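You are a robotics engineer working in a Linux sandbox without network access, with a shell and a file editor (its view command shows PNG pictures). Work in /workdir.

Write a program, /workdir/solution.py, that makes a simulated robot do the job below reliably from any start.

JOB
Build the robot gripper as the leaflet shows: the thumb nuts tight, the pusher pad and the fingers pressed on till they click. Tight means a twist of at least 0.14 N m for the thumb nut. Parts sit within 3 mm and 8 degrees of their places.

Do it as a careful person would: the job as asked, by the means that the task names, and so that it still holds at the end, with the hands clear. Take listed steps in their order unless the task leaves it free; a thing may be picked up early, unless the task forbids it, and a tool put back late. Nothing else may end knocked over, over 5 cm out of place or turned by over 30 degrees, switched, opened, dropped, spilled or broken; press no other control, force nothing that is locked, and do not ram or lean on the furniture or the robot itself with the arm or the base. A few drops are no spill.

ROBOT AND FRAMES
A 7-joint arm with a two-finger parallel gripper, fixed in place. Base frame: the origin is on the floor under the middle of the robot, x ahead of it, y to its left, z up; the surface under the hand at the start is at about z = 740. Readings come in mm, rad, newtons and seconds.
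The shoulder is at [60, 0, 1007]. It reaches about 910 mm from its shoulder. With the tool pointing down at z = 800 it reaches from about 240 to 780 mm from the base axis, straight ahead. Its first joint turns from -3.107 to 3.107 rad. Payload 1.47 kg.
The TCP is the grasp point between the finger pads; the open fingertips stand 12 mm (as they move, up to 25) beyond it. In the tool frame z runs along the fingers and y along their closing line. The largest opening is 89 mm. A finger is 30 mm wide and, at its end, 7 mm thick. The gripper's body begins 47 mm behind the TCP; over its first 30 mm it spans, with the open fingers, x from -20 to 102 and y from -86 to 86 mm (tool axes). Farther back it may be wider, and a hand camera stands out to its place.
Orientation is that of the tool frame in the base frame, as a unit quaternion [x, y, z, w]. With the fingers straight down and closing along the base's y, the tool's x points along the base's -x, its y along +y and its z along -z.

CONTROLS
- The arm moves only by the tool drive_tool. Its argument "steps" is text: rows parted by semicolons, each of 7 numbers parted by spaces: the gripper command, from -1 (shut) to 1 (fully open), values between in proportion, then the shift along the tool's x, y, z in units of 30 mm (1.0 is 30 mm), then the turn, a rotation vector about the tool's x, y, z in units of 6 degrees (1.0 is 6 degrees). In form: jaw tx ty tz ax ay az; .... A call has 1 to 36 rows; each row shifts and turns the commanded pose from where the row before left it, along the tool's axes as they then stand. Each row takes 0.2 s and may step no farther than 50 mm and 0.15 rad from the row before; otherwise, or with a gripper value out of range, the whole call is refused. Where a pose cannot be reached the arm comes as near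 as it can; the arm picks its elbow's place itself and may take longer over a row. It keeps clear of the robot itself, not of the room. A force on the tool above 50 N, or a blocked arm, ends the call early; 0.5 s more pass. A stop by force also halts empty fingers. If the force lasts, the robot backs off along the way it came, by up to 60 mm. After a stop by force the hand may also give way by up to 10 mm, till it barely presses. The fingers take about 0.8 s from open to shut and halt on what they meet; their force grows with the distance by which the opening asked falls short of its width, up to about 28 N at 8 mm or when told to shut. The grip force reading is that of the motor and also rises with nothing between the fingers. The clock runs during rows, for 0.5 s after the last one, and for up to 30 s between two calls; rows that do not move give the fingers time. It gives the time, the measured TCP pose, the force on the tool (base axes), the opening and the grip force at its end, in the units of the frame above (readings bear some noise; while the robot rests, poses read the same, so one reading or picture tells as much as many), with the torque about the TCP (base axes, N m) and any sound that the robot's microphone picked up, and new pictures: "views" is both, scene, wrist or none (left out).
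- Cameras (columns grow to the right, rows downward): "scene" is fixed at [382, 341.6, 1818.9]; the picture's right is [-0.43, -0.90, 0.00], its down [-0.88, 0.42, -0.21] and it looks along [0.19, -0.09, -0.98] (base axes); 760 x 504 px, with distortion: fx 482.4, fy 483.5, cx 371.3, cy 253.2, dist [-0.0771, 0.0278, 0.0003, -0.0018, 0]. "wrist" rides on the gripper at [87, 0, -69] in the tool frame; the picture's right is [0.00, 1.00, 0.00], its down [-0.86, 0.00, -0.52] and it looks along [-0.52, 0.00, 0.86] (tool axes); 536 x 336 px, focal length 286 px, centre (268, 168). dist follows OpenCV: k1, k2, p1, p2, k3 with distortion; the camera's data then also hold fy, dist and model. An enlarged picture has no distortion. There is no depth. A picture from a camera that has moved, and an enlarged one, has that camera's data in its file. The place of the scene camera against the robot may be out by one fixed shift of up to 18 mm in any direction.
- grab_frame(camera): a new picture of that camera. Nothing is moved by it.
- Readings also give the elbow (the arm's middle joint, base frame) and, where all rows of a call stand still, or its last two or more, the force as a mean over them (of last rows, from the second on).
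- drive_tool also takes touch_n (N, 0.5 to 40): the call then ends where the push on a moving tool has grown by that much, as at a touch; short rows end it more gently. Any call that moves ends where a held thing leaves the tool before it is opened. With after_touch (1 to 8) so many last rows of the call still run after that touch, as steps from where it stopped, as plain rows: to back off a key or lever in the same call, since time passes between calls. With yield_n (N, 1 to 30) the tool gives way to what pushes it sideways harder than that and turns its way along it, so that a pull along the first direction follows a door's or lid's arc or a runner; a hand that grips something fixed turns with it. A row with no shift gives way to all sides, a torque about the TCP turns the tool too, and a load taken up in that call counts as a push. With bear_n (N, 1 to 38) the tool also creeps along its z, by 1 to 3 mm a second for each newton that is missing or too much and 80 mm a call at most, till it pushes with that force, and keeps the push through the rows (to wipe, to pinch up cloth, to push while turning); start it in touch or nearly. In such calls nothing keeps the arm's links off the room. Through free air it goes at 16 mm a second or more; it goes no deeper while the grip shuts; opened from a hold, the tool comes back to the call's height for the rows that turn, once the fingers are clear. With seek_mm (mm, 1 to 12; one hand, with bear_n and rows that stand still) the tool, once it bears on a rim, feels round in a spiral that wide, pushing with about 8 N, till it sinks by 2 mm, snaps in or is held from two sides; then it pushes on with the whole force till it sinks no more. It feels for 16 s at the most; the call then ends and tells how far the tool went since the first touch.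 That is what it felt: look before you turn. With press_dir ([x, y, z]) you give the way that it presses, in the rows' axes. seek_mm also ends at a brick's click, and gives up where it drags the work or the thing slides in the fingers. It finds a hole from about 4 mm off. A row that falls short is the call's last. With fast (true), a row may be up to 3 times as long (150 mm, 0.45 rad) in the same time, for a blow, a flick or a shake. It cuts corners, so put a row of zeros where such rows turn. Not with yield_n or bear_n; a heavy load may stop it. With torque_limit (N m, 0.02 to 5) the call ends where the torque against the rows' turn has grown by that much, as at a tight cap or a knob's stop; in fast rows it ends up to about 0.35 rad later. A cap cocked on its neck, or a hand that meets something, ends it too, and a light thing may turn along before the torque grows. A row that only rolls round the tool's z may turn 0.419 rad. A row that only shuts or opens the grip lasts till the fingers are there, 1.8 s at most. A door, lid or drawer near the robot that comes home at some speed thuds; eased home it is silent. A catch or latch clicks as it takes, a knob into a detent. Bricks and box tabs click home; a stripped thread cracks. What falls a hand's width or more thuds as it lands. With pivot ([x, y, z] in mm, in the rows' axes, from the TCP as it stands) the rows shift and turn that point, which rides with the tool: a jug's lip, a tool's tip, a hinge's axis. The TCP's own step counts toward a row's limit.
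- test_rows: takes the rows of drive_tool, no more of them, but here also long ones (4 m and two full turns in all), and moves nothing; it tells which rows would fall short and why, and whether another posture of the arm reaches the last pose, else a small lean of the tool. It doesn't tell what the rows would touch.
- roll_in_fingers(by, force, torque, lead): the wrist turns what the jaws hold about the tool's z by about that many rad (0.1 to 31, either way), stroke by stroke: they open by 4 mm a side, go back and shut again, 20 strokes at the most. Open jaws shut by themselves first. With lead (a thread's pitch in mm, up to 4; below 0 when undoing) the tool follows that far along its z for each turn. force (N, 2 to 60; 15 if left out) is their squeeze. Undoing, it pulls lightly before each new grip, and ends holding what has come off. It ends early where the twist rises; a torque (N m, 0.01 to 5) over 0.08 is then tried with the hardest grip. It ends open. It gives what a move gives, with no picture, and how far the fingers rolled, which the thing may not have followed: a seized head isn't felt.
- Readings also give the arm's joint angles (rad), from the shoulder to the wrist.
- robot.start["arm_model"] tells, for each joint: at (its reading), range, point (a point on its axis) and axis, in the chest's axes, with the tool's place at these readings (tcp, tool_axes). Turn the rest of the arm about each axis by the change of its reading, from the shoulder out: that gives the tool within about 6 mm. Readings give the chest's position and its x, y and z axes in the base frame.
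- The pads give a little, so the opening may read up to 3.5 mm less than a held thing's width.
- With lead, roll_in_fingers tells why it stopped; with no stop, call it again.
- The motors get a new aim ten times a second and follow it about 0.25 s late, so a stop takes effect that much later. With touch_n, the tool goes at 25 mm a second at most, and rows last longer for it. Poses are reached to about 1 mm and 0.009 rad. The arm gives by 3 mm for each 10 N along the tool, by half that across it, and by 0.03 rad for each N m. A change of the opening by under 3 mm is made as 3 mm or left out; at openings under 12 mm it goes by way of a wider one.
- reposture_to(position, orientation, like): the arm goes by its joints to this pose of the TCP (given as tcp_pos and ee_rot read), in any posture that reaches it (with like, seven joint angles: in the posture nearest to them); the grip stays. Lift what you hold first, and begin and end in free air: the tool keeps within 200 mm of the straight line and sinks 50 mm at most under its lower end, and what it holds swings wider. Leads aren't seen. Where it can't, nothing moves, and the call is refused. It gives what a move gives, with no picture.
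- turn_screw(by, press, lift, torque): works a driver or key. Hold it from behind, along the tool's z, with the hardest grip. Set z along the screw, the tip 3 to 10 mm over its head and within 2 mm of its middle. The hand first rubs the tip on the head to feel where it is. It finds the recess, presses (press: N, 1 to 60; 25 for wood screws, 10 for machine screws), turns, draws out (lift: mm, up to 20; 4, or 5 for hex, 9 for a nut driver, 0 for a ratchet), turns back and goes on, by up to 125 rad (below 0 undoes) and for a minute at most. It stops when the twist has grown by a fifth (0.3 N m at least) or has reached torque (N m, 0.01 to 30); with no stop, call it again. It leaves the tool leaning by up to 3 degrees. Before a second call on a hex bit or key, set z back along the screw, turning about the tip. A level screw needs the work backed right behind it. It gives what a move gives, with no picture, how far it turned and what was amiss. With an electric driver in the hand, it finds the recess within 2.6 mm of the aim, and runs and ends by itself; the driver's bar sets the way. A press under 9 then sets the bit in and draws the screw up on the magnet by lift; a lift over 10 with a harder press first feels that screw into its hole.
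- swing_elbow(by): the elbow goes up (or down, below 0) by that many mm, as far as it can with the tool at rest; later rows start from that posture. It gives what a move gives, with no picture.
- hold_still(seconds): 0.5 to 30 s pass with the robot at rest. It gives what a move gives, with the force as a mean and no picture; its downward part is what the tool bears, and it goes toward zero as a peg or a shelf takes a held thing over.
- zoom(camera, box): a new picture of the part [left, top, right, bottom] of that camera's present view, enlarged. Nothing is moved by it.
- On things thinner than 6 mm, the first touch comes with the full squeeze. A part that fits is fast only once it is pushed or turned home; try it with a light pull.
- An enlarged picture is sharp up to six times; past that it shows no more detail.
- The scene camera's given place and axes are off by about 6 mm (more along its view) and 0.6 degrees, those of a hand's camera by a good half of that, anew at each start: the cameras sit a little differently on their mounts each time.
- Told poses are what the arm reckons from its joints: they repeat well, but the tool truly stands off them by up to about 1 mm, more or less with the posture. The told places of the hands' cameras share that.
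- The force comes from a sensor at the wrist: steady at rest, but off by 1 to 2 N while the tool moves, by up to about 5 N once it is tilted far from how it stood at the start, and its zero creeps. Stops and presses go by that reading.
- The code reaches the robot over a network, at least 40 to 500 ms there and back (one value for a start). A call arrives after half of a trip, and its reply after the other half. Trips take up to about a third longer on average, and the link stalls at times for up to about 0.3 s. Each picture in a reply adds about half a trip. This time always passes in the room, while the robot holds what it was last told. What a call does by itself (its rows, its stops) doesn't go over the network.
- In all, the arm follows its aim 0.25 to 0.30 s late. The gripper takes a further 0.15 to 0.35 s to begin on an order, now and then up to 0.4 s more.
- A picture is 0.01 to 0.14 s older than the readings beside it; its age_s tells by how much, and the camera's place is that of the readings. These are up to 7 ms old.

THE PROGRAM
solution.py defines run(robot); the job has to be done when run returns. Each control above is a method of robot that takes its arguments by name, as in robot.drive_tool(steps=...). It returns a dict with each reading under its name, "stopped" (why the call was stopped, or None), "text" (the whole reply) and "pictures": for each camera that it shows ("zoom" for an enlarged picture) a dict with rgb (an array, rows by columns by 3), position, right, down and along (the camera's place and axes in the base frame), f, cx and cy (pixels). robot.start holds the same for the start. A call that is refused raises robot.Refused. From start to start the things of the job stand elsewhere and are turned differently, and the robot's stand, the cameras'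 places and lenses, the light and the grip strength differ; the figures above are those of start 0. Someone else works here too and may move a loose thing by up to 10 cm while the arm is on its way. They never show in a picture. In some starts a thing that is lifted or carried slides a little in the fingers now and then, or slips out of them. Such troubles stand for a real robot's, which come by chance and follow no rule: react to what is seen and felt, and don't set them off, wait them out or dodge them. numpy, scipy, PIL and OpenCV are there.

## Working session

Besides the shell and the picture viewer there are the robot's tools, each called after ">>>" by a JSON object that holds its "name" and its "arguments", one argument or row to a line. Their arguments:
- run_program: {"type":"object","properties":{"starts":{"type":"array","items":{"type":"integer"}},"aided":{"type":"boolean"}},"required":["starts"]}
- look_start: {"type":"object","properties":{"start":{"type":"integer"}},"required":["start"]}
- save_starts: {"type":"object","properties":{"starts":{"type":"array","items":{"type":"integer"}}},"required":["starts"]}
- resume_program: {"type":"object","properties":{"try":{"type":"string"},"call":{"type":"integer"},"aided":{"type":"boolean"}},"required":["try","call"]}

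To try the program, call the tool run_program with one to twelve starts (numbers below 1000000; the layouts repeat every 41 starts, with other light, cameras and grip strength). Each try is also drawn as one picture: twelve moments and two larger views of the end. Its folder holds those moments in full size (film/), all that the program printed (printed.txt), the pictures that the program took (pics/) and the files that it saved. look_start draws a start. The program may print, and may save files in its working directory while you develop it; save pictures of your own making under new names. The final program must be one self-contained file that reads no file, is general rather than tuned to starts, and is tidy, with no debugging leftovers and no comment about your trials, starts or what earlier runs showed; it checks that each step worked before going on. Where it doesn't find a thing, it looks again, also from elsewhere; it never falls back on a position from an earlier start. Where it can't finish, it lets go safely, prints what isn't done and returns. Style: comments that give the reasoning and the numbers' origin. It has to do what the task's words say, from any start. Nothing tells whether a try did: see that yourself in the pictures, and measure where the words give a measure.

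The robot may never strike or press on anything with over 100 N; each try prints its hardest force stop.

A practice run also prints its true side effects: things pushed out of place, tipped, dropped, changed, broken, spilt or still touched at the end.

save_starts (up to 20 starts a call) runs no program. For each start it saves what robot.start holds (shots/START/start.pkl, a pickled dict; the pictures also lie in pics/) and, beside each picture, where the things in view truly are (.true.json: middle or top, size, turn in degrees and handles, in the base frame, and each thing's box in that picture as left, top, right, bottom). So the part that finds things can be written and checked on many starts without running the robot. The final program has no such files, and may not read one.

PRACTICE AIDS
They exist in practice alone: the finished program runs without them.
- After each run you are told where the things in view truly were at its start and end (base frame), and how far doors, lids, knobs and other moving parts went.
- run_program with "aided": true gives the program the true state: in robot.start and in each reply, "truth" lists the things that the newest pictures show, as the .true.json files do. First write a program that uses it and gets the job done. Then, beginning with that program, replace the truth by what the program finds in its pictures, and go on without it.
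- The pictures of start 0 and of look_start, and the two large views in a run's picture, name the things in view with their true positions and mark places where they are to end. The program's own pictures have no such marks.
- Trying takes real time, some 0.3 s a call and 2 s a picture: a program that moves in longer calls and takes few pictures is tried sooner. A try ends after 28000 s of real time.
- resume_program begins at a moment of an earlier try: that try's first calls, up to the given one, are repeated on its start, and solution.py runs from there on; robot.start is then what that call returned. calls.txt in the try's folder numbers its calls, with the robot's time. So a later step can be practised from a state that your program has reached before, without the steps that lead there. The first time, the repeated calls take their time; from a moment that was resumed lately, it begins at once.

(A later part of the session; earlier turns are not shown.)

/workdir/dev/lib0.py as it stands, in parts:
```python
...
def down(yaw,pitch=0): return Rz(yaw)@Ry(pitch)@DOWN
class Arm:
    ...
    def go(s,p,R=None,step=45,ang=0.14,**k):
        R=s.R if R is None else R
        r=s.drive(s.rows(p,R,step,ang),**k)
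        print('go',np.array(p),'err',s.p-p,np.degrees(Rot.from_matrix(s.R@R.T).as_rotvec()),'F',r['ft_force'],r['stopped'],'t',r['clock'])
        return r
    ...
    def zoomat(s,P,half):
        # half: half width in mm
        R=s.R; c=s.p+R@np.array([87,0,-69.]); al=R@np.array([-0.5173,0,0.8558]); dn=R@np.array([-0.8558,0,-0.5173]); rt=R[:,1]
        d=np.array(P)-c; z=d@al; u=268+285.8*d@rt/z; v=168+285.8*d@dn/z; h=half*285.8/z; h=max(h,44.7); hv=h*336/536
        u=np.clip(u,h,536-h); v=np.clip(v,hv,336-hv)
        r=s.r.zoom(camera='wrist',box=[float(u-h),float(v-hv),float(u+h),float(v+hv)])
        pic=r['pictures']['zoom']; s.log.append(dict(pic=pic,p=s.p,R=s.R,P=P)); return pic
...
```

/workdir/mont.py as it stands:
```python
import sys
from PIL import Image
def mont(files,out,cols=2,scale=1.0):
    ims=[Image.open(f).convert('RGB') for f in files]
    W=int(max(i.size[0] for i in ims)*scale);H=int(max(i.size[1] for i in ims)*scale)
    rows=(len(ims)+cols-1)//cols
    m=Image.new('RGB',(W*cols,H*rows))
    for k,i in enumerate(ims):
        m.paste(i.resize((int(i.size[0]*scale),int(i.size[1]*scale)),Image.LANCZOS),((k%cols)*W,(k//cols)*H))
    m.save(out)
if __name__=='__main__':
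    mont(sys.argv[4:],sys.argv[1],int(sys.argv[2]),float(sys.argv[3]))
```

View /workdir/pics/a.png

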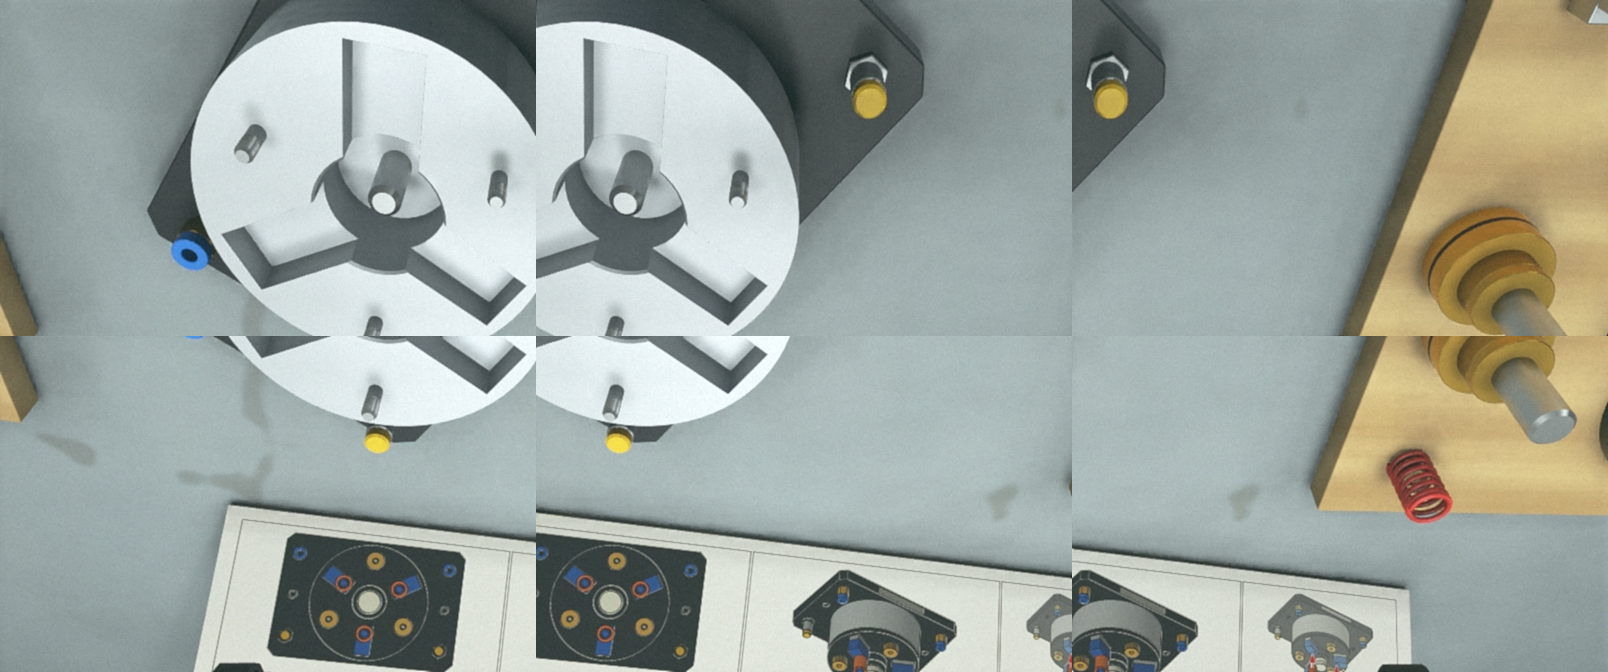

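```bash
cd /workdir; cat > dev/kin0.py <<'E'
class Kin:
    def __init__(s,start):
        m=start['arm_model']; s.at=np.array(m['at']); s.pt=np.array(m['point'])+start['chest position']; s.ax=np.array(m['axis']); s.ax/=np.linalg.norm(s.ax,axis=1)[:,None]
        s.rng=np.array(m['range']); s.tcp=np.array(m['tcp'])+start['chest position']; s.R0=np.array(m['tool_axes']).T
    def fk(s,q):
        R=np.eye(3);t=np.zeros(3);P=[];A=[]
        for i in range(7):
            P.append(R@s.pt[i]+t);A.append(R@s.ax[i])
            Ri=Rot.from_rotvec(s.ax[i]*(q[i]-s.at[i])).as_matrix()
            t=t+R@(s.pt[i]-Ri@s.pt[i]);R=R@Ri
        p=R@s.tcp+t;P=np.array(P);A=np.array(A)
        return p,R@s.R0,np.vstack([np.cross(A,p-P).T,A.T*200]),P
    def ik(s,p,R,q0):
        q=np.array(q0,float)
        for it in range(100):
            pp,RR,J,_=s.fk(q); e=np.r_[p-pp,200*Rot.from_matrix(R@RR.T).as_rotvec()]
            if np.linalg.norm(e)<.05: break
            d=J.T@np.linalg.solve(J@J.T+100*np.eye(6),e); q=np.clip(q+d/max(1,np.abs(d).max()/.3),s.rng[:,0],s.rng[:,1])
        return q,np.linalg.norm(e)
E
cat dev/lib0.py dev/kin0.py > /tmp/t.py; cat >> /tmp/t.py <<'E'
st=pickle.load(open('shots/0/start.pkl','rb')); k=Kin(st)
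np.set_printoptions(precision=3)
print(k.fk(np.zeros(7))[0],k.fk(np.zeros(7))[1],k.fk(np.zeros(7))[3])
print(k.fk([-0.073, -0.054, 0.072, 2.005, 0.005, 1.189, -0.009])[:2])
mid=np.array([946,180,873.]); u=np.array([-0.115,-0.993,0]); v=np.array([.56,-0.065,.826])
L=lambda x,y: mid+u*x+v*y
for P,yaw,dist,pitch,j7 in [(L(150,40),-25,270,-22,2.8),(L(150,40),-25,270,-22,-2.8),(L(150,40),15,270,-22,-2.8),([563,424,779],4,260,-40,2.8),([563,424,779],4,260,-30,2.8)]:
    R=down(yaw,pitch); c=np.array(P)-dist*(R@np.array([-0.5173,0,0.8558])); p=c-R@np.array([87,0,-69.])
    print(p,k.ik(p,R,[0,0,0,1.8,0,1,j7]))
E
python3 /tmp/t.py
```

```text
[ -40.756   -0.022 1889.385] [[-1.  0. -0.]
 [-0. -1. -0.]
 [-0. -0.  1.]] [[  60.2      0.1   1007.1  ]
 [  60.2      0.1   1007.1  ]
 [  60.168    0.052 1300.145]
 [ 112.739    0.064 1300.082]
 [  35.212    0.008 1642.586]
 [  35.212    0.008 1642.586]
 [ -40.745   -0.006 1739.585]]
(array([ 520.023,    0.529, 1000.631]), array([[ 1.   ,  0.006,  0.002],
       [ 0.006, -1.   ,  0.001],
       [ 0.002, -0.001, -1.   ]]))
[ 851.867   74.746 1036.574] (array([ 0.203,  1.181, -0.667,  0.19 ,  0.447,  1.435,  3.054]), np.float64(112.8115698480837))
[ 851.867   74.746 1036.574] (array([ 0.231,  0.941, -0.242,  0.617,  0.007,  1.221, -2.591]), np.float64(29.513459803749846))
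[ 845.336    0.097 1036.574] (array([-0.231,  0.97 ,  0.609,  0.629, -0.44 ,  1.225, -3.054]), np.float64(60.06908995233997))
[428.27  414.579 866.063] (array([ 1.067,  0.247, -0.119,  2.181, -1.157,  0.535,  3.054]), np.float64(390.80818459000784))
[445.399 415.777 888.193] (array([ 2.183,  1.59 , -1.727,  2.033,  1.477,  1.197,  3.054]), np.float64(34.08972235847715))
```

```bash
cd /workdir; cat > dev/e3.py <<'E'
def run(robot):
    a=Arm(robot); k=Kin(robot.start)
    def q(R): return Rot.from_matrix(R).as_quat().tolist()
    def rlook(P,yaw,dist,pitch):
        R=down(yaw,pitch); c=np.array(P)-dist*(R@np.array([-0.5173,0,0.8558])); p=c-R@np.array([87,0,-69.])
        s=min((k.ik(p,R,[np.arctan2(p[1],p[0]),0,0,1.8,0,1,j]) for j in (-2.5,0,2.5)),key=lambda s:s[1]); print(p,s)
        if s[1]>1: return
        try: a.last=robot.reposture_to(position=p.tolist(),orientation=q(R),like=s[0].tolist())
        except robot.Refused as e: print(e)
    mid=np.array([946,180,873.]); u=np.array([-0.115,-0.993,0]); v=np.array([.56,-0.065,.826])
    L=lambda x,y: mid+u*x+v*y
    rlook(L(150,40),-25,340,-18)
    a.zoomat(L(150,65),30); a.zoomat(L(185,90),20); a.zoomat(L(150,-10),50); a.zoomat(L(140,-95),50)
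    a.zoomat(L(55,60),55); a.zoomat(L(55,-20),55)
    a.go([550,200,1000],down(-25))
    rlook([563,424,779],4,240,-32); a.zoomat([563,424,779],30); a.zoomat([674,336,796],60)
    a.go([450,350,1000],down(0))
    rlook([674,336,790],70,240,-40); a.zoomat([674,336,796],60)
    pickle.dump(a.log,open('log.pkl','wb'))
E
cat dev/lib0.py dev/kin0.py dev/e3.py > solution.py
```

```text
(no output)
```

>>> {"name": "run_program", "arguments": {
  "starts": [0]
}}

```text
start 0: the program ran to its end; ended at 20 s after 13 calls; force stops 0; side effects: none; picture: runs/006_start0/film.png
truly, at the start (base frame, mm): gripper body middle [655.0, 87.0, 780.0], turned -36.0 degrees; red spring middle [754.0, 341.0, 777.0], turned -86.0 degrees; piston middle [674.0, 336.0, 796.0], turned -86.0 degrees; base jaw middle [558.0, 509.0, 779.0], turned -86.0 degrees; grip sleeve middle [635.0, -133.0, 770.0], turned -95.0 degrees; base jaw middle [563.0, 424.0, 779.0], turned -86.0 degrees; grip sleeve middle [628.0, -218.0, 770.0], turned -95.0 degrees; base jaw middle [569.0, 339.0, 779.0], turned -86.0 degrees; grip sleeve middle [621.0, -303.0, 770.0], turned -95.0 degrees; gripper cover middle [695.0, 478.0, 770.0], turned -86.0 degrees; gripper finger middle [555.0, -127.0, 778.0], turned -95.0 degrees; thumb nut middle [715.0, -140.0, 767.0], turned -95.0 degrees; gripper finger middle [548.0, -211.0, 778.0], turned -95.0 degrees; thumb nut middle [707.0, -225.0, 767.0], turned -95.0 degrees; gripper finger middle [541.0, -296.0, 778.0], turned -95.0 degrees; thumb nut middle [700.0, -309.0, 767.0], turned -95.0 degrees
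truly, at the end (base frame, mm): gripper body middle [655.0, 87.0, 780.0], turned -36.0 degrees; red spring middle [754.0, 341.0, 777.0], turned -86.0 degrees; piston middle [674.0, 336.0, 796.0], turned -86.0 degrees; base jaw middle [558.0, 509.0, 779.0], turned -86.0 degrees; grip sleeve middle [635.0, -133.0, 770.0], turned -95.0 degrees; base jaw middle [563.0, 424.0, 779.0], turned -86.0 degrees; grip sleeve middle [628.0, -218.0, 770.0], turned -95.0 degrees; base jaw middle [569.0, 339.0, 779.0], turned -86.0 degrees; grip sleeve middle [621.0, -303.0, 770.0], turned -95.0 degrees; gripper cover middle [695.0, 478.0, 770.0], turned -86.0 degrees; gripper finger middle [555.0, -127.0, 778.0], turned -95.0 degrees; thumb nut middle [715.0, -140.0, 767.0], turned -95.0 degrees; gripper finger middle [548.0, -211.0, 778.0], turned -95.0 degrees; thumb nut middle [707.0, -225.0, 767.0], turned -95.0 degrees; gripper finger middle [541.0, -296.0, 778.0], turned -95.0 degrees; thumb nut middle [700.0, -309.0, 767.0], turned -95.0 degrees
[ 812.37   93.16 1089.68] (array([ 0.19,  1.08, -0.2 ,  0.16,  0.02,  1.58, -2.58]), np.float64(29.900379982523265))
go [ 550  200 1000] err [-15.4 -21.6   9.1] [-0.22  0.05  2.4 ] F [-0.7, -0.2, 0.0] None t 5.0
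[459.47 416.76 874.98] (array([ 0.82,  0.29,  0.07,  2.08, -0.89,  0.55, -1.61]), np.float64(0.0011197836985348908))
go [ 450  350 1000] err [-0.5  0.1 -0.5] [0.34 0.11 0.11] F [-0.5, -0.2, -0.2] None t 14.1
[634.28 226.87 870.6 ] (array([0.16, 0.43, 0.1 , 1.92, 1.01, 0.63, 1.37]), np.float64(0.002647011193648849))
```

```bash
cd /workdir; p=$(ls -d runs/* | tail -1)/pics; python3 mont.py pics/a.png 3 1 $(ls $p/*zoom.png)
```

```text
(no output)
```

```bash
cd /workdir; p=runs/006_start0/pics; cp $(ls $p/*zoom.png | tail -3) pics/; ls pics/*zoom.png; cat > dev/e3.py <<'E'
def run(robot):
    a=Arm(robot); k=Kin(robot.start)
    def q(R): return Rot.from_matrix(R).as_quat().tolist()
    mid=np.array([946,180,873.]); u=np.array([-0.115,-0.993,0]); v=np.array([.56,-0.065,.826])
    L=lambda x,y: mid+u*x+v*y
    a.last=robot.reposture_to(position=[720,140,1020],orientation=q(down(-15,-25)),like=[0.2,0.3,0,1.6,0,.9,-2.6])
    a.zoomat(L(150,65),30); a.zoomat(L(185,90),20); a.zoomat(L(150,-10),50); a.zoomat(L(140,-95),50)
    a.zoomat(L(55,60),55); a.zoomat(L(55,-20),55)
E
cat dev/lib0.py dev/kin0.py dev/e3.py > solution.py
```

```text
pics/011_zoom.png
pics/012_zoom.png
pics/016_zoom.png
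```

>>> {"name": "run_program", "arguments": {
  "starts": [0]
}}

```text
start 0: the program ran to its end; ended at 9 s after 7 calls; force stops 0; side effects: none; picture: runs/007_start0/film.png
truly, at the start (base frame, mm): gripper body middle [655.0, 87.0, 780.0], turned -36.0 degrees; red spring middle [754.0, 341.0, 777.0], turned -86.0 degrees; piston middle [674.0, 336.0, 796.0], turned -86.0 degrees; base jaw middle [558.0, 509.0, 779.0], turned -86.0 degrees; grip sleeve middle [635.0, -133.0, 770.0], turned -95.0 degrees; base jaw middle [563.0, 424.0, 779.0], turned -86.0 degrees; grip sleeve middle [628.0, -218.0, 770.0], turned -95.0 degrees; base jaw middle [569.0, 339.0, 779.0], turned -86.0 degrees; grip sleeve middle [621.0, -303.0, 770.0], turned -95.0 degrees; gripper cover middle [695.0, 478.0, 770.0], turned -86.0 degrees; gripper finger middle [555.0, -127.0, 778.0], turned -95.0 degrees; thumb nut middle [715.0, -140.0, 767.0], turned -95.0 degrees; gripper finger middle [548.0, -211.0, 778.0], turned -95.0 degrees; thumb nut middle [707.0, -225.0, 767.0], turned -95.0 degrees; gripper finger middle [541.0, -296.0, 778.0], turned -95.0 degrees; thumb nut middle [700.0, -309.0, 767.0], turned -95.0 degrees
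truly, at the end (base frame, mm): gripper body middle [655.0, 87.0, 780.0], turned -36.0 degrees; red spring middle [754.0, 341.0, 777.0], turned -86.0 degrees; piston middle [674.0, 336.0, 796.0], turned -86.0 degrees; base jaw middle [558.0, 509.0, 779.0], turned -86.0 degrees; grip sleeve middle [635.0, -133.0, 770.0], turned -95.0 degrees; base jaw middle [563.0, 424.0, 779.0], turned -86.0 degrees; grip sleeve middle [628.0, -218.0, 770.0], turned -95.0 degrees; base jaw middle [569.0, 339.0, 779.0], turned -86.0 degrees; grip sleeve middle [621.0, -303.0, 770.0], turned -95.0 degrees; gripper cover middle [695.0, 478.0, 770.0], turned -86.0 degrees; gripper finger middle [555.0, -127.0, 778.0], turned -95.0 degrees; thumb nut middle [715.0, -140.0, 767.0], turned -95.0 degrees; gripper finger middle [548.0, -211.0, 778.0], turned -95.0 degrees; thumb nut middle [707.0, -225.0, 767.0], turned -95.0 degrees; gripper finger middle [541.0, -296.0, 778.0], turned -95.0 degrees; thumb nut middle [700.0, -309.0, 767.0], turned -95.0 degrees
```

```bash
cd /workdir; p=$(ls -d runs/* | tail -1)/pics; python3 mont.py pics/a.png 3 1 $(ls $p/*zoom.png) pics/*zoom.png; python3 -c "
from PIL import Image
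Image.open('pics/a.png').rotate(180).save('pics/a.png')"
```

```text
(no output)
```

View /workdir/pics/a.png

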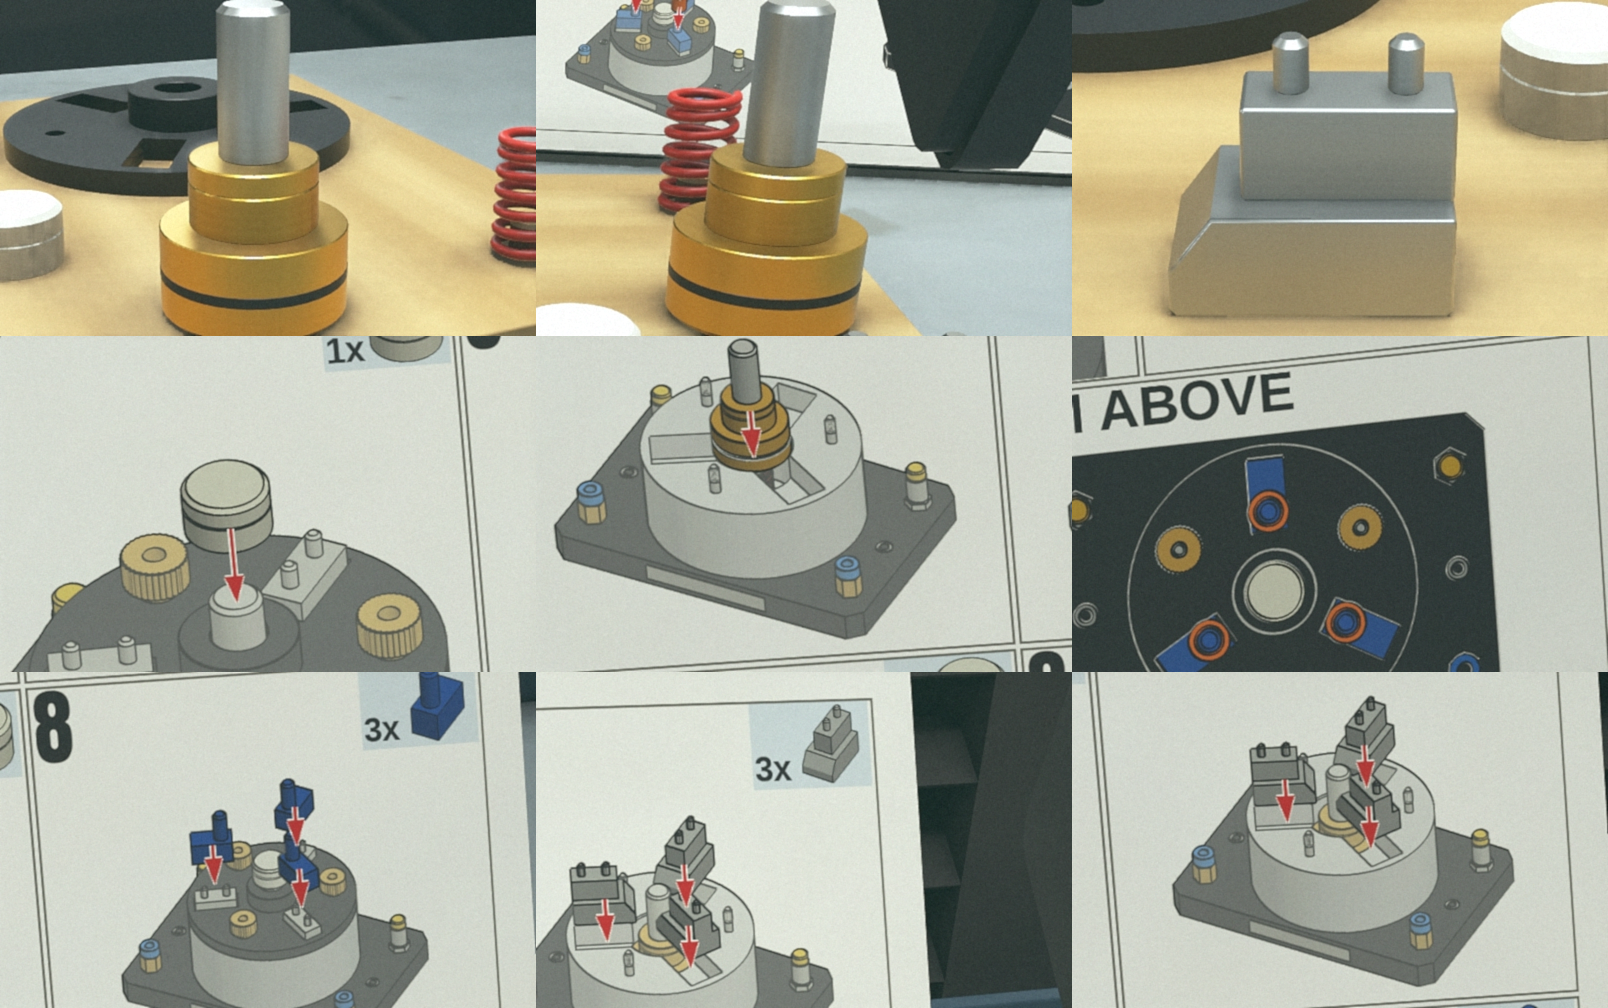

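```bash
cd /workdir; cat > dev/lib1.py <<'E'
import numpy as np, cv2, pickle, time
from scipy.spatial.transform import Rotation
np.set_printoptions(precision=2,suppress=True,linewidth=200)
def pose(p=(0,0,0),yaw=0.,tilt=0.,roll=0.):
    T=np.eye(4); T[:3,:3]=Rotation.from_euler('ZYX',[yaw,tilt,roll],degrees=True).as_matrix(); T[:3,3]=p; return T
def nudge(v):
    T=np.eye(4); T[:3,:3]=Rotation.from_rotvec(v[3:6],degrees=True).as_matrix(); T[:3,3]=v[:3]; return T
inv=np.linalg.inv
def apply(T,P): return np.asarray(P)@T[:3,:3].T+T[:3,3]
def wrap(a,period=360.): return (a+period/2)%period-period/2
def yaw_of(T): return np.degrees(np.arctan2(-T[0,1],T[1,1]))
def hand(p,heading,lean=0.): return pose(p,heading,-lean,180.)
def heading_of(T): return np.degrees(np.arctan2(T[0,1],-T[1,1]))
def azimuth(p): return np.degrees(np.arctan2(p[1],p[0]-60))
MOUNT=np.array([[0,-.8558,-.5173,87],[1,0,0,0],[0,-.5173,.8558,-69.],[0,0,0,1]])
class Arm:
    def __init__(s,robot):
        s.robot=robot; s.read=robot.start; s.jaw=1.; s.aim=s.at; s.log=[]
    @property
    def at(s):
        T=np.eye(4); T[:3,:3]=Rotation.from_quat(s.read['ee_rot']).as_matrix(); T[:3,3]=s.read['tcp_pos']; return T
    def drive(s,poses,**k):
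        for i in range(0,len(poses),36):
            rows=[]
            for T in poses[i:i+36]:
                D=inv(s.aim)@T; s.aim=T
                rows.append([s.jaw,*(D[:3,3]/30),*(Rotation.from_matrix(D[:3,:3]).as_rotvec(degrees=True)/6)])
            s.read=s.robot.drive_tool(steps='; '.join(' '.join('%.5f'%v for v in r) for r in rows),**k)
            if s.read['stopped'] or np.linalg.norm(s.at[:3,3]-s.aim[:3,3])>6:
                print('STOP',s.read['text'].split('\n')[-1]); s.aim=s.at; break
        return s.read
    def go(s,T,step=40.,**k):
        A=s.aim; a0,a1=azimuth(A[:3,3]),azimuth(T[:3,3]); h0,h1=a0+wrap(heading_of(A)-a0),a1+wrap(heading_of(T)-a1)
        B0=(pose(yaw=-h0)@A)[:3,:3]; B1=(pose(yaw=-h1)@T)[:3,:3]; rv=Rotation.from_matrix(B0.T@B1).as_rotvec()
        n=max(1,int(np.ceil(max(np.linalg.norm(T[:3,3]-A[:3,3])/step,(abs(h1-h0)+np.degrees(np.linalg.norm(rv)))/8))))
        ps=[]
        for t in np.arange(1,n+1)/n:
            P=pose(A[:3,3]+t*(T[:3,3]-A[:3,3]),h0+t*(h1-h0)); P[:3,:3]=P[:3,:3]@B0@Rotation.from_rotvec(rv*t).as_matrix(); ps.append(P)
        r=s.drive(ps,**k)
        s.log.append(dict(aim=T,at=s.at,q=r['joint angles']))
        return r
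    def grip(s,w,**k):
        s.jaw=float(np.clip(w/44.5-1,-1,1)); return s.drive([s.aim],**k)
    def home(s,T):
        s.read=s.robot.reposture_to(position=T[:3,3].tolist(),orientation=Rotation.from_matrix(T[:3,:3]).as_quat().tolist(),like=[0,0,0,1.8,0,1.3,0]); s.aim=T
    def zoomat(s,P,half,tag=''):
        c=apply(inv(s.at@MOUNT),P); u,v=np.array([268,168])+285.8*c[:2]/c[2]; h=np.clip(half*285.8/c[2],44.7,268); hv=h*336/536
        u=np.clip(u,h,536-h); v=np.clip(v,hv,336-hv)
        pic=s.robot.zoom(camera='wrist',box=[float(u-h),float(v-hv),float(u+h),float(v+hv)])['pictures']['zoom']
        s.log.append(dict(pic=pic,at=s.at,P=P,tag=tag,w=s.read['gripper_width'])); return pic
    def look(s,P,heading,dist,lean=0.):
        T=hand([0,0,0],heading,lean); T[:3,3]=np.array(P)-apply(T@MOUNT,[0,0,dist]); return s.go(T)
E
cat > dev/e4.py <<'E'
def run(robot):
    a=Arm(robot); a.home(hand([520,0,1000],0))
    tr={}
    for t in robot.start['truth']: tr.setdefault(t['name'],[]).append(t)
    B=np.array(tr['gripper body'][0]['centre']); B[2]=800
    for h in (-135,-45,45,135):
        a.go(hand(B+[0,0,100],h)); a.zoomat(B,100,'body')
    for h in (135,0,-135):
        a.go(hand(B+[0,0,65],h)); a.zoomat(B,95,'body'); a.zoomat(B,50,'body')
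    a.look(B,0,230,30); a.zoomat(B,110,'body')
    a.look(B,60,230,-20); a.zoomat(B,110,'body')
    a.go(hand(B+[0,0,150],0))
    pad=apply(pose(tr['piston'][0]['centre'],tr['piston'][0]['yaw']),[-50,-47,-28])
    for n in ('red spring','piston','pad','gripper cover','base jaw','gripper finger','grip sleeve','thumb nut'):
        P=np.array(pad if n=='pad' else tr[n][1 if len(tr[n])>1 else 0]['centre']); az=azimuth(P)
        a.go(hand([P[0],P[1],930],az))
        for h,lean,d in ((-120,0,190),(0,0,190),(120,0,190),(0,28,190),(-60,-15,200)):
            a.look(P,az+h,d+(30 if n in('piston',) else 0),lean); a.zoomat(P,{'piston':60,'gripper cover':105,'base jaw':40}.get(n,35),n)
        a.go(hand([P[0],P[1],930],az))
    a.go(hand([600,-60,900],90))
    for w in (89,50,30,20,14):
        a.grip(w)
        if w<40: a.zoomat(apply(a.at,[0,0,15]),35,'fingers')
        else: a.zoomat(apply(a.at,[0,0,10]),w/2+25,'fingers')
    pickle.dump((a.log,tr),open('log.pkl','wb'))
E
cat dev/lib1.py dev/e4.py > solution.py
```

```text
(no output)
```

>>> {"name": "run_program", "arguments": {
  "starts": [18,11],
  "aided": true
}}

```text
start 18: the program ran to its end; ended at 288 s after 130 calls; force stops 0; side effects: none; picture: runs/008_start18/film.png
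truly, at the start (base frame, mm): gripper body middle [475.0, 21.0, 780.0], turned -5.0 degrees; red spring middle [616.0, 185.0, 777.0], turned -83.0 degrees; piston middle [536.0, 176.0, 796.0], turned -83.0 degrees; base jaw middle [411.0, 343.0, 779.0], turned -83.0 degrees; grip sleeve middle [497.0, -206.0, 770.0], turned -92.0 degrees; base jaw middle [421.0, 259.0, 779.0], turned -83.0 degrees; grip sleeve middle [494.0, -291.0, 770.0], turned -92.0 degrees; base jaw middle [431.0, 174.0, 779.0], turned -83.0 degrees; grip sleeve middle [491.0, -376.0, 770.0], turned -92.0 degrees; gripper cover middle [550.0, 319.0, 770.0], turned -83.0 degrees; gripper finger middle [417.0, -203.0, 778.0], turned -92.0 degrees; thumb nut middle [577.0, -208.0, 767.0], turned -92.0 degrees; gripper finger middle [414.0, -288.0, 778.0], turned -92.0 degrees; thumb nut middle [574.0, -293.0, 767.0], turned -92.0 degrees; gripper finger middle [411.0, -373.0, 778.0], turned -92.0 degrees; thumb nut middle [571.0, -378.0, 767.0], turned -92.0 degrees
truly, at the end (base frame, mm): gripper body middle [475.0, 21.0, 780.0], turned -5.0 degrees; red spring middle [616.0, 185.0, 777.0], turned -83.0 degrees; piston middle [536.0, 176.0, 796.0], turned -83.0 degrees; base jaw middle [411.0, 343.0, 779.0], turned -83.0 degrees; grip sleeve middle [497.0, -206.0, 770.0], turned -92.0 degrees; base jaw middle [421.0, 259.0, 779.0], turned -83.0 degrees; grip sleeve middle [494.0, -291.0, 770.0], turned -92.0 degrees; base jaw middle [431.0, 174.0, 779.0], turned -83.0 degrees; grip sleeve middle [491.0, -376.0, 770.0], turned -92.0 degrees; gripper cover middle [550.0, 319.0, 770.0], turned -83.0 degrees; gripper finger middle [417.0, -203.0, 778.0], turned -92.0 degrees; thumb nut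 middle [577.0, -208.0, 767.0], turned -92.0 degrees; gripper finger middle [414.0, -288.0, 778.0], turned -92.0 degrees; thumb nut middle [574.0, -293.0, 767.0], turned -92.0 degrees; gripper finger middle [411.0, -373.0, 778.0], turned -92.0 degrees; thumb nut middle [571.0, -378.0, 767.0], turned -92.0 degrees

start 11: the program ran to its end; ended at 298 s after 130 calls; force stops 0; side effects: none; picture: runs/008_start11/film.png
truly, at the start (base frame, mm): gripper body middle [483.0, -10.0, 780.0], turned 137.0 degrees; red spring middle [628.0, 236.0, 777.0], turned -81.0 degrees; piston middle [549.0, 224.0, 796.0], turned -81.0 degrees; base jaw middle [419.0, 387.0, 779.0], turned -81.0 degrees; grip sleeve middle [505.0, -241.0, 770.0], turned -75.0 degrees; base jaw middle [431.0, 303.0, 779.0], turned -81.0 degrees; grip sleeve middle [527.0, -323.0, 770.0], turned -75.0 degrees; base jaw middle [444.0, 219.0, 779.0], turned -81.0 degrees; grip sleeve middle [549.0, -406.0, 770.0], turned -75.0 degrees; gripper cover middle [558.0, 367.0, 770.0], turned -81.0 degrees; gripper finger middle [428.0, -262.0, 778.0], turned -75.0 degrees; thumb nut middle [583.0, -221.0, 767.0], turned -75.0 degrees; gripper finger middle [450.0, -344.0, 778.0], turned -75.0 degrees; thumb nut middle [604.0, -303.0, 767.0], turned -75.0 degrees; gripper finger middle [471.0, -426.0, 778.0], turned -75.0 degrees; thumb nut middle [626.0, -385.0, 767.0], turned -75.0 degrees
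truly, at the end (base frame, mm): gripper body middle [483.0, -10.0, 780.0], turned 137.0 degrees; red spring middle [628.0, 236.0, 777.0], turned -81.0 degrees; piston middle [549.0, 224.0, 796.0], turned -81.0 degrees; base jaw middle [419.0, 387.0, 779.0], turned -81.0 degrees; grip sleeve middle [505.0, -241.0, 770.0], turned -75.0 degrees; base jaw middle [431.0, 303.0, 779.0], turned -81.0 degrees; base jaw middle [444.0, 219.0, 779.0], turned -81.0 degrees; gripper cover middle [558.0, 367.0, 770.0], turned -81.0 degrees; gripper finger middle [428.0, -262.0, 778.0], turned -75.0 degrees; thumb nut middle [583.0, -221.0, 767.0], turned -75.0 degrees; gripper finger middle [450.0, -344.0, 778.0], turned -75.0 degrees; thumb nut middle [604.0, -303.0, 767.0], turned -75.0 degrees; thumb nut middle [626.0, -385.0, 767.0], turned -75.0 degrees; pusher pad middle [495.0, 267.0, 768.0], turned -81.0 degrees; robot gripper leaflet middle [855.0, 52.0, 873.0], turned -80.0 degrees; gripper fittings board middle [527.0, -323.0, 750.0], turned -75.0 degrees
```

```bash
cd /workdir; ls runs
```

```text
002_start0
003_start0
004_start0
005_start0
006_start0
007_start0
008_start11
008_start18
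```

```bash
cd /workdir; cat dev/lib1.py > /tmp/t.py; cat >> /tmp/t.py <<'E'
for s in (18,11):
    log,tr=pickle.load(open(f'runs/008_start{s}/log.pkl','rb'))
    print(open(f'runs/008_start{s}/printed.txt').read()[:500])
    E=np.array([np.r_[l['at'][:3,3]-l['aim'][:3,3],Rotation.from_matrix(l['at'][:3,:3]@l['aim'][:3,:3].T).as_rotvec(degrees=True)] for l in log if 'aim' in l])
    print(E.mean(0),E.std(0),np.abs(E).max(0)); print(np.array([l['q'] for l in log if 'aim' in l])[::8])
    M=[]
    for l in log:
        if 'pic' in l:
            p=l['pic']; C=np.eye(4); C[:3,:3]=np.array([p['right'],p['down'],p['along']]).T; C[:3,3]=p['position']; M.append(inv(l['at'])@C)
    M=np.array(M); np.set_printoptions(precision=4); print(np.median(M,0)[:3]); print(M.std(0)[:3,3]); np.set_printoptions(precision=2)
E
python3 /tmp/t.py; p=runs/008_start18/pics; python3 mont.py pics/a.png 3 1 $(ls $p/*zoom.png | sed -n '1p;5p;6p;11p;28p;31p;53p;55p;57p')
```

```text
[-0.86  0.63  0.53 -0.17  0.06 -0.02] [0.88 0.44 2.   0.15 0.18 0.17] [2.78 1.8  4.2  0.54 0.5  0.39]
[[-0.01 -0.09  0.06  2.35  0.01  0.89  2.4 ]
 [ 0.92  0.28 -0.68  1.93 -0.08  1.24 -0.77]
 [ 0.8   0.49 -0.59  1.59  0.29  1.16 -0.18]
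 [ 0.48  0.07  0.    2.08 -0.01  1.    0.  ]
 [ 0.34  0.48  0.26  1.72 -0.14  0.96  2.17]
 [-0.03  0.1   0.66  2.24 -0.09  0.83  0.07]
 [-2.05  1.05  1.67  2.17 -1.08  1.36 -1.32]
 [-2.15  0.73  1.53  2.43 -1.49  0.61  1.03]
 [-1.32  1.1   1.2   1.26 -0.74  1.47  1.33]]
[[  0.0014  -0.8559  -0.5172  86.7426]
 [  1.       0.0008   0.001   -0.0265]
 [ -0.0004  -0.5172   0.8559 -70.1   ]]
[0.4196 0.3319 0.2814]

[-0.6  -0.13  1.08 -0.22  0.07 -0.03] [0.94 0.46 2.06 0.17 0.15 0.17] [2.5  1.3  4.58 0.57 0.4  0.39]
[[-0.29 -0.07  0.26  2.32  0.02  0.89  2.31]
 [ 0.67  0.24 -0.47  1.93 -0.16  1.23 -0.78]
 [ 0.73  0.57 -0.45  1.43  0.25  1.21 -0.14]
 [ 0.57  0.17 -0.02  1.94  0.    1.03  0.  ]
 [ 0.73  0.59 -0.15  1.54  0.09  1.02  2.03]
 [ 0.47  0.19  0.22  2.1  -0.06  0.87  0.04]
 [-1.15  0.27  0.47  2.01 -0.16  0.89 -1.96]
 [-1.01  0.17  0.36  2.4  -0.34  0.1   0.27]
 [-0.74  0.86  0.18  1.06  0.07  1.38  0.93]]
[[ -0.0012  -0.8558  -0.5172  85.8474]
 [  1.      -0.0013  -0.0005   0.0008]
 [ -0.0003  -0.5171   0.8558 -68.9015]]
[0.3339 0.3432 0.3493]
```

View /workdir/pics/a.png

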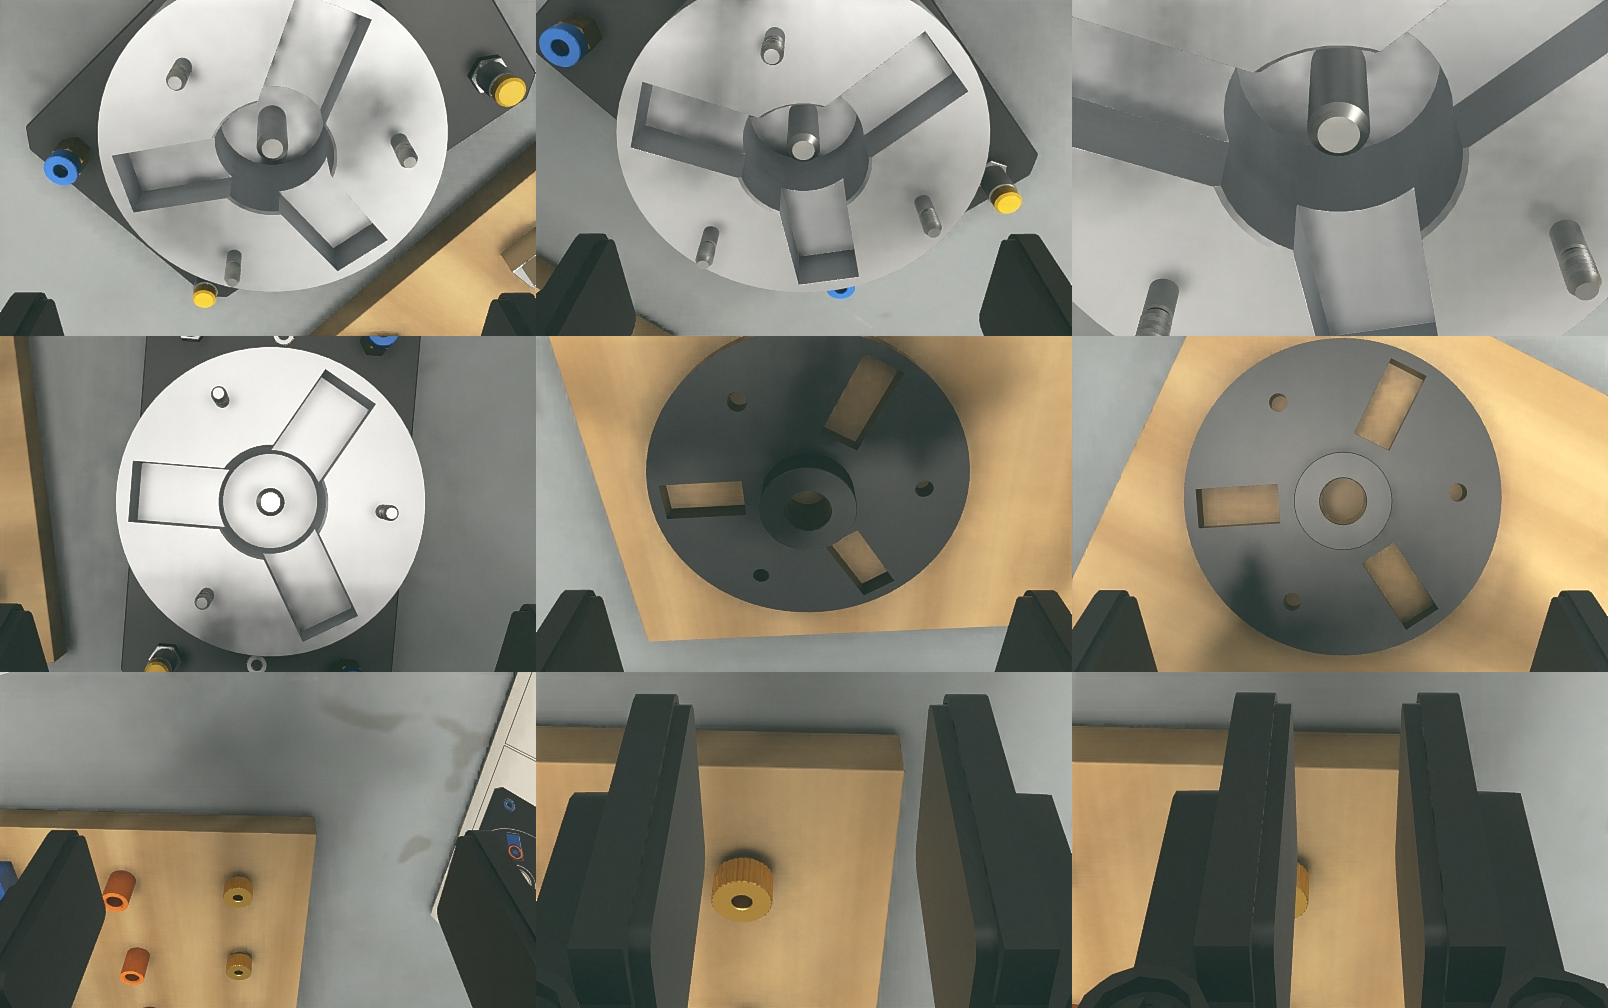

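```bash
cd /workdir; cat > dev/vis1.py <<'E'
class Model:
    """Edges of a part, and the solids that may hide them."""
    def __init__(s,step=1.): s.P=[]; s.D=[]; s.rods=[]; s.solids=[]; s.step=step; s.base=np.eye(4); s.tags=[]
    def add(s,P,D,tag=''):
        s.P.append(apply(s.base,P)); s.D.append(D@s.base[:3,:3].T); s.tags+= [tag]*len(P)
    def ring(s,r,z,x=0.,y=0.,a0=0.,a1=360.,n=None):
        n=n or 48; a=np.radians(a0+(np.arange(n)+.5)/n*(a1-a0))
        s.add(np.c_[x+r*np.cos(a),y+r*np.sin(a),np.full(n,z)],np.c_[-np.sin(a),np.cos(a),0*a])
    def line(s,a,b,n=12):
        a,b=np.array(a,float),np.array(b,float); t=(np.arange(n)+1)/(n+1)
        s.add(a+t[:,None]*(b-a),np.tile((b-a)/np.linalg.norm(b-a),(n,1)))
    def rect(s,x0,x1,hy,z,n=12):
        c=[(x0,-hy,z),(x1,-hy,z),(x1,hy,z),(x0,hy,z)]
        for i in range(4): s.line(c[i],c[(i+1)%4],n)
    def rod(s,r,z0,z1,x=0.,y=0.,n=8,solid=True):
        c=apply(s.base,[x,y,0])
        if n: s.rods.append((c[0],c[1],r,c[2]+z0,c[2]+z1,n))
        if solid: s.solids.append(('rod',inv(s.base@pose([x,y,0])),r,z0,z1))
    def block(s,x0,x1,hy,z0,z1,y=0.):
        s.solids.append(('box',inv(s.base),np.array([x0,y-hy,z0]),np.array([x1,y+hy,z1])))
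    def samples(s,eye):
        P,D=list(s.P),list(s.D)
        for x,y,r,z0,z1,n in s.rods:
            d=eye[:2]-[x,y]; a=np.arctan2(d[1],d[0]); b=np.arccos(min(1,r/np.linalg.norm(d))); z=z0+(np.arange(n)+1)/(n+1)*(z1-z0)
            for t in (a+b,a-b):
                P.append(np.c_[np.full(n,x+r*np.cos(t)),np.full(n,y+r*np.sin(t)),z]); D.append(np.tile([0,0,1.],(n,1)))
        return np.vstack(P),np.vstack(D)
    def hides(s,P,eye,shrink=.25):
        out=np.zeros(len(P),bool)
        for so in s.solids:
            A=apply(so[1],P); V=apply(so[1],eye)-A; V[np.abs(V)<1e-9]=1e-9
            if so[0]=='box':
                t0,t1=(so[2]+shrink-A)/V,(so[3]-shrink-A)/V
                lo,hi=np.minimum(t0,t1).max(1),np.maximum(t0,t1).min(1)
            else:
                _,_,r,z0,z1=so; t0,t1=(z0+shrink-A[:,2])/V[:,2],(z1-shrink-A[:,2])/V[:,2]
                a=(V[:,:2]**2).sum(1); b=(A[:,:2]*V[:,:2]).sum(1); disc=b*b-a*((A[:,:2]**2).sum(1)-(r-shrink)**2); q=np.sqrt(np.maximum(disc,0))
                lo,hi=np.maximum(np.minimum(t0,t1),(-b-q)/a),np.minimum(np.maximum(t0,t1),(-b+q)/a)
            out|=(hi>lo)&(hi>0)&(lo<1)
        return out
class View:
    def __init__(s,pic):
        s.rgb=pic['rgb']; s.f=pic['f']; s.c=np.array([pic['cx'],pic['cy']])-.5
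        T=np.eye(4); T[:3,:3]=Rotation.from_matrix(np.array([pic['right'],pic['down'],pic['along']]).T).as_matrix(); T[:3,3]=pic['position']; s.told=T
        s.img=cv2.GaussianBlur(np.sqrt(s.rgb.astype(np.float32)+8)*16,(0,0),.8)
    def px(s,C): return s.c+s.f*C[...,:2]/C[...,2:]
    def edges(s,u,n,reach):
        t=np.arange(-reach-1.5,reach+1.6,.5); tan=n@np.array([[0,1.],[-1,0]])
        prof=0
        for k in (-1.5,0,1.5):
            q=(u[:,None]+t[:,None]*n[:,None]+k*tan[:,None]).astype(np.float32)
            prof=prof+cv2.remap(s.img,q[...,0],q[...,1],cv2.INTER_LINEAR,borderMode=cv2.BORDER_REPLICATE)/3
        g=np.linalg.norm(prof[:,2:]-prof[:,:-2],axis=2); t=t[1:-1]
        peak=(g[:,1:-1]>=g[:,:-2])&(g[:,1:-1]>g[:,2:])
        sc=np.where(peak,np.minimum(g[:,1:-1],25)*np.exp(-.5*(t[1:-1]/(.6*reach))**2),0)
        i=sc.argmax(1)+1; r=np.arange(len(u)); a,b,c=g[r,i-1],g[r,i],g[r,i+1]
        return t[i]+.25*(a-c)/np.minimum(a-2*b+c,-1e-6)*(sc.max(1)>0), b*(sc.max(1)>0)
def visible(model,T,view,others=()):
    eye=inv(T)[:3,3]; P,D=model.samples(eye); C=apply(T,P); u=view.px(C); t=view.px(C+.01*D@T[:3,:3].T)-u
    n=t@np.array([[0,1.],[-1,0]])/np.maximum(np.linalg.norm(t,axis=1),1e-9)[:,None]
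    ok=~model.hides(P,eye)&(u>4).all(1)&(u<np.array(view.rgb.shape[1::-1])-5).all(1)&(C[:,2]>10)
    for m,To in others: ok&=~m.hides(apply(inv(To),C),inv(To)[:3,3],-.7)
    return P,u,n,ok
def draw(view,model,T,others=(),scale=2):
    P,u,n,ok=visible(model,T,view,others); im=cv2.resize(view.rgb,None,fx=scale,fy=scale,interpolation=cv2.INTER_CUBIC)
    for p in u[ok]: cv2.circle(im,tuple(np.round(((p+.5)*scale-.5)*16).astype(int)),20,(255,0,255),-1,cv2.LINE_AA,4)
    return im
def save(ims,path,cols=2):
    h=max(i.shape[0] for i in ims);w=max(i.shape[1] for i in ims); m=np.zeros((h*((len(ims)+cols-1)//cols),w*cols,3),np.uint8)
    for k,i in enumerate(ims): m[k//cols*h:k//cols*h+i.shape[0],k%cols*w:k%cols*w+i.shape[1]]=i
    cv2.imwrite(path,m[...,::-1])
def bundle(views,scene,x0,sig,reaches):
    """scene(x) -> list of (model, camera<-part) per view"""
    x=np.array(x0,float); sig=np.array(sig,float); free=np.flatnonzero(sig>0)
    for reach in reaches:
        obs=[]
        for v,(m,T) in zip(views,scene(x)):
            P,u,n,ok=visible(m,T,v); d,g=v.edges(u[ok],n[ok],reach); obs.append((ok,n[ok],u[ok]+d[:,None]*n[ok],np.clip((g-2)/10,0,1)))
        def res(x): return np.concatenate([((v.px(apply(T,m.samples(inv(T)[:3,3])[0][o[0]]))-o[2])*o[1]).sum(1) for v,(m,T),o in zip(views,scene(x),obs)])
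        w0=np.concatenate([o[3] for o in obs]); r=res(x); J=np.array([(res(x+np.eye(len(x))[i]*1e-3)-r)/1e-3 for i in free]).T; dx=np.zeros(len(free))
        for it in range(6):
            e=r+J@dx; w=w0/(1+(e/max(.4,reach/5))**2)**2
            H=J.T@(J*w[:,None])+np.diag(1/sig[free]**2); dx=-np.linalg.solve(H,J.T@(w*r)+(x-x0)[free]/sig[free]**2)
        x[free]+=dx
    e=r+J@dx; return x,np.average(np.abs(e)<.7,weights=w0),np.sqrt(np.diag(inv(H)))*.4
E
cat dev/lib1.py dev/vis1.py > dev/dl.py; cat > /tmp/t.py <<'E'
import sys; sys.path.insert(0,'dev')
from dl import *
def body(d):
    R,H,hw,ro,rb,rs,hs,rt,hp,rp,sr=d; m=Model(); m.ring(R,H,n=120); m.rod(R,12,H,n=0)
    for k in range(3):
        m.base=pose(yaw=120*k)
        m.line([24,-hw,H],[ro,-hw,H],16); m.line([24,hw,H],[ro,hw,H],16); m.line([ro,-hw,H],[ro,hw,H]); m.ring(rb,H,a0=36,a1=84,n=10)
        m.base=pose(yaw=120*k+60); m.ring(rt,hs,rs,n=12); m.rod(sr,H+2,hs-1,rs)
    m.base=np.eye(4); m.ring(rp,hp,n=24)
    return m
if __name__=='__main__':
  for s in (18,11):
    log,tr=pickle.load(open(f'runs/008_start{s}/log.pkl','rb')); V=[View(l['pic']) for l in log if l.get('tag')=='body']
    b=tr['gripper body'][0]; d=[61.5,60,12.3,55.5,23.5,45,81,2,60,4,3]
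    x0=np.r_[b['centre'][:2],740,b['yaw']+90,np.zeros(6),d]
    def scene(x):
        m=body(x[10:]); return [(m,inv(v.told@nudge(x[4:10]))@pose(x[:3],x[3])) for v in V]
    save([draw(V[i],*scene(x0)[i],scale=1) for i in (0,1,2,4,10,11)],'pics/a.png',3); break
E
python3 /tmp/t.py
```

```text
(no output)
```

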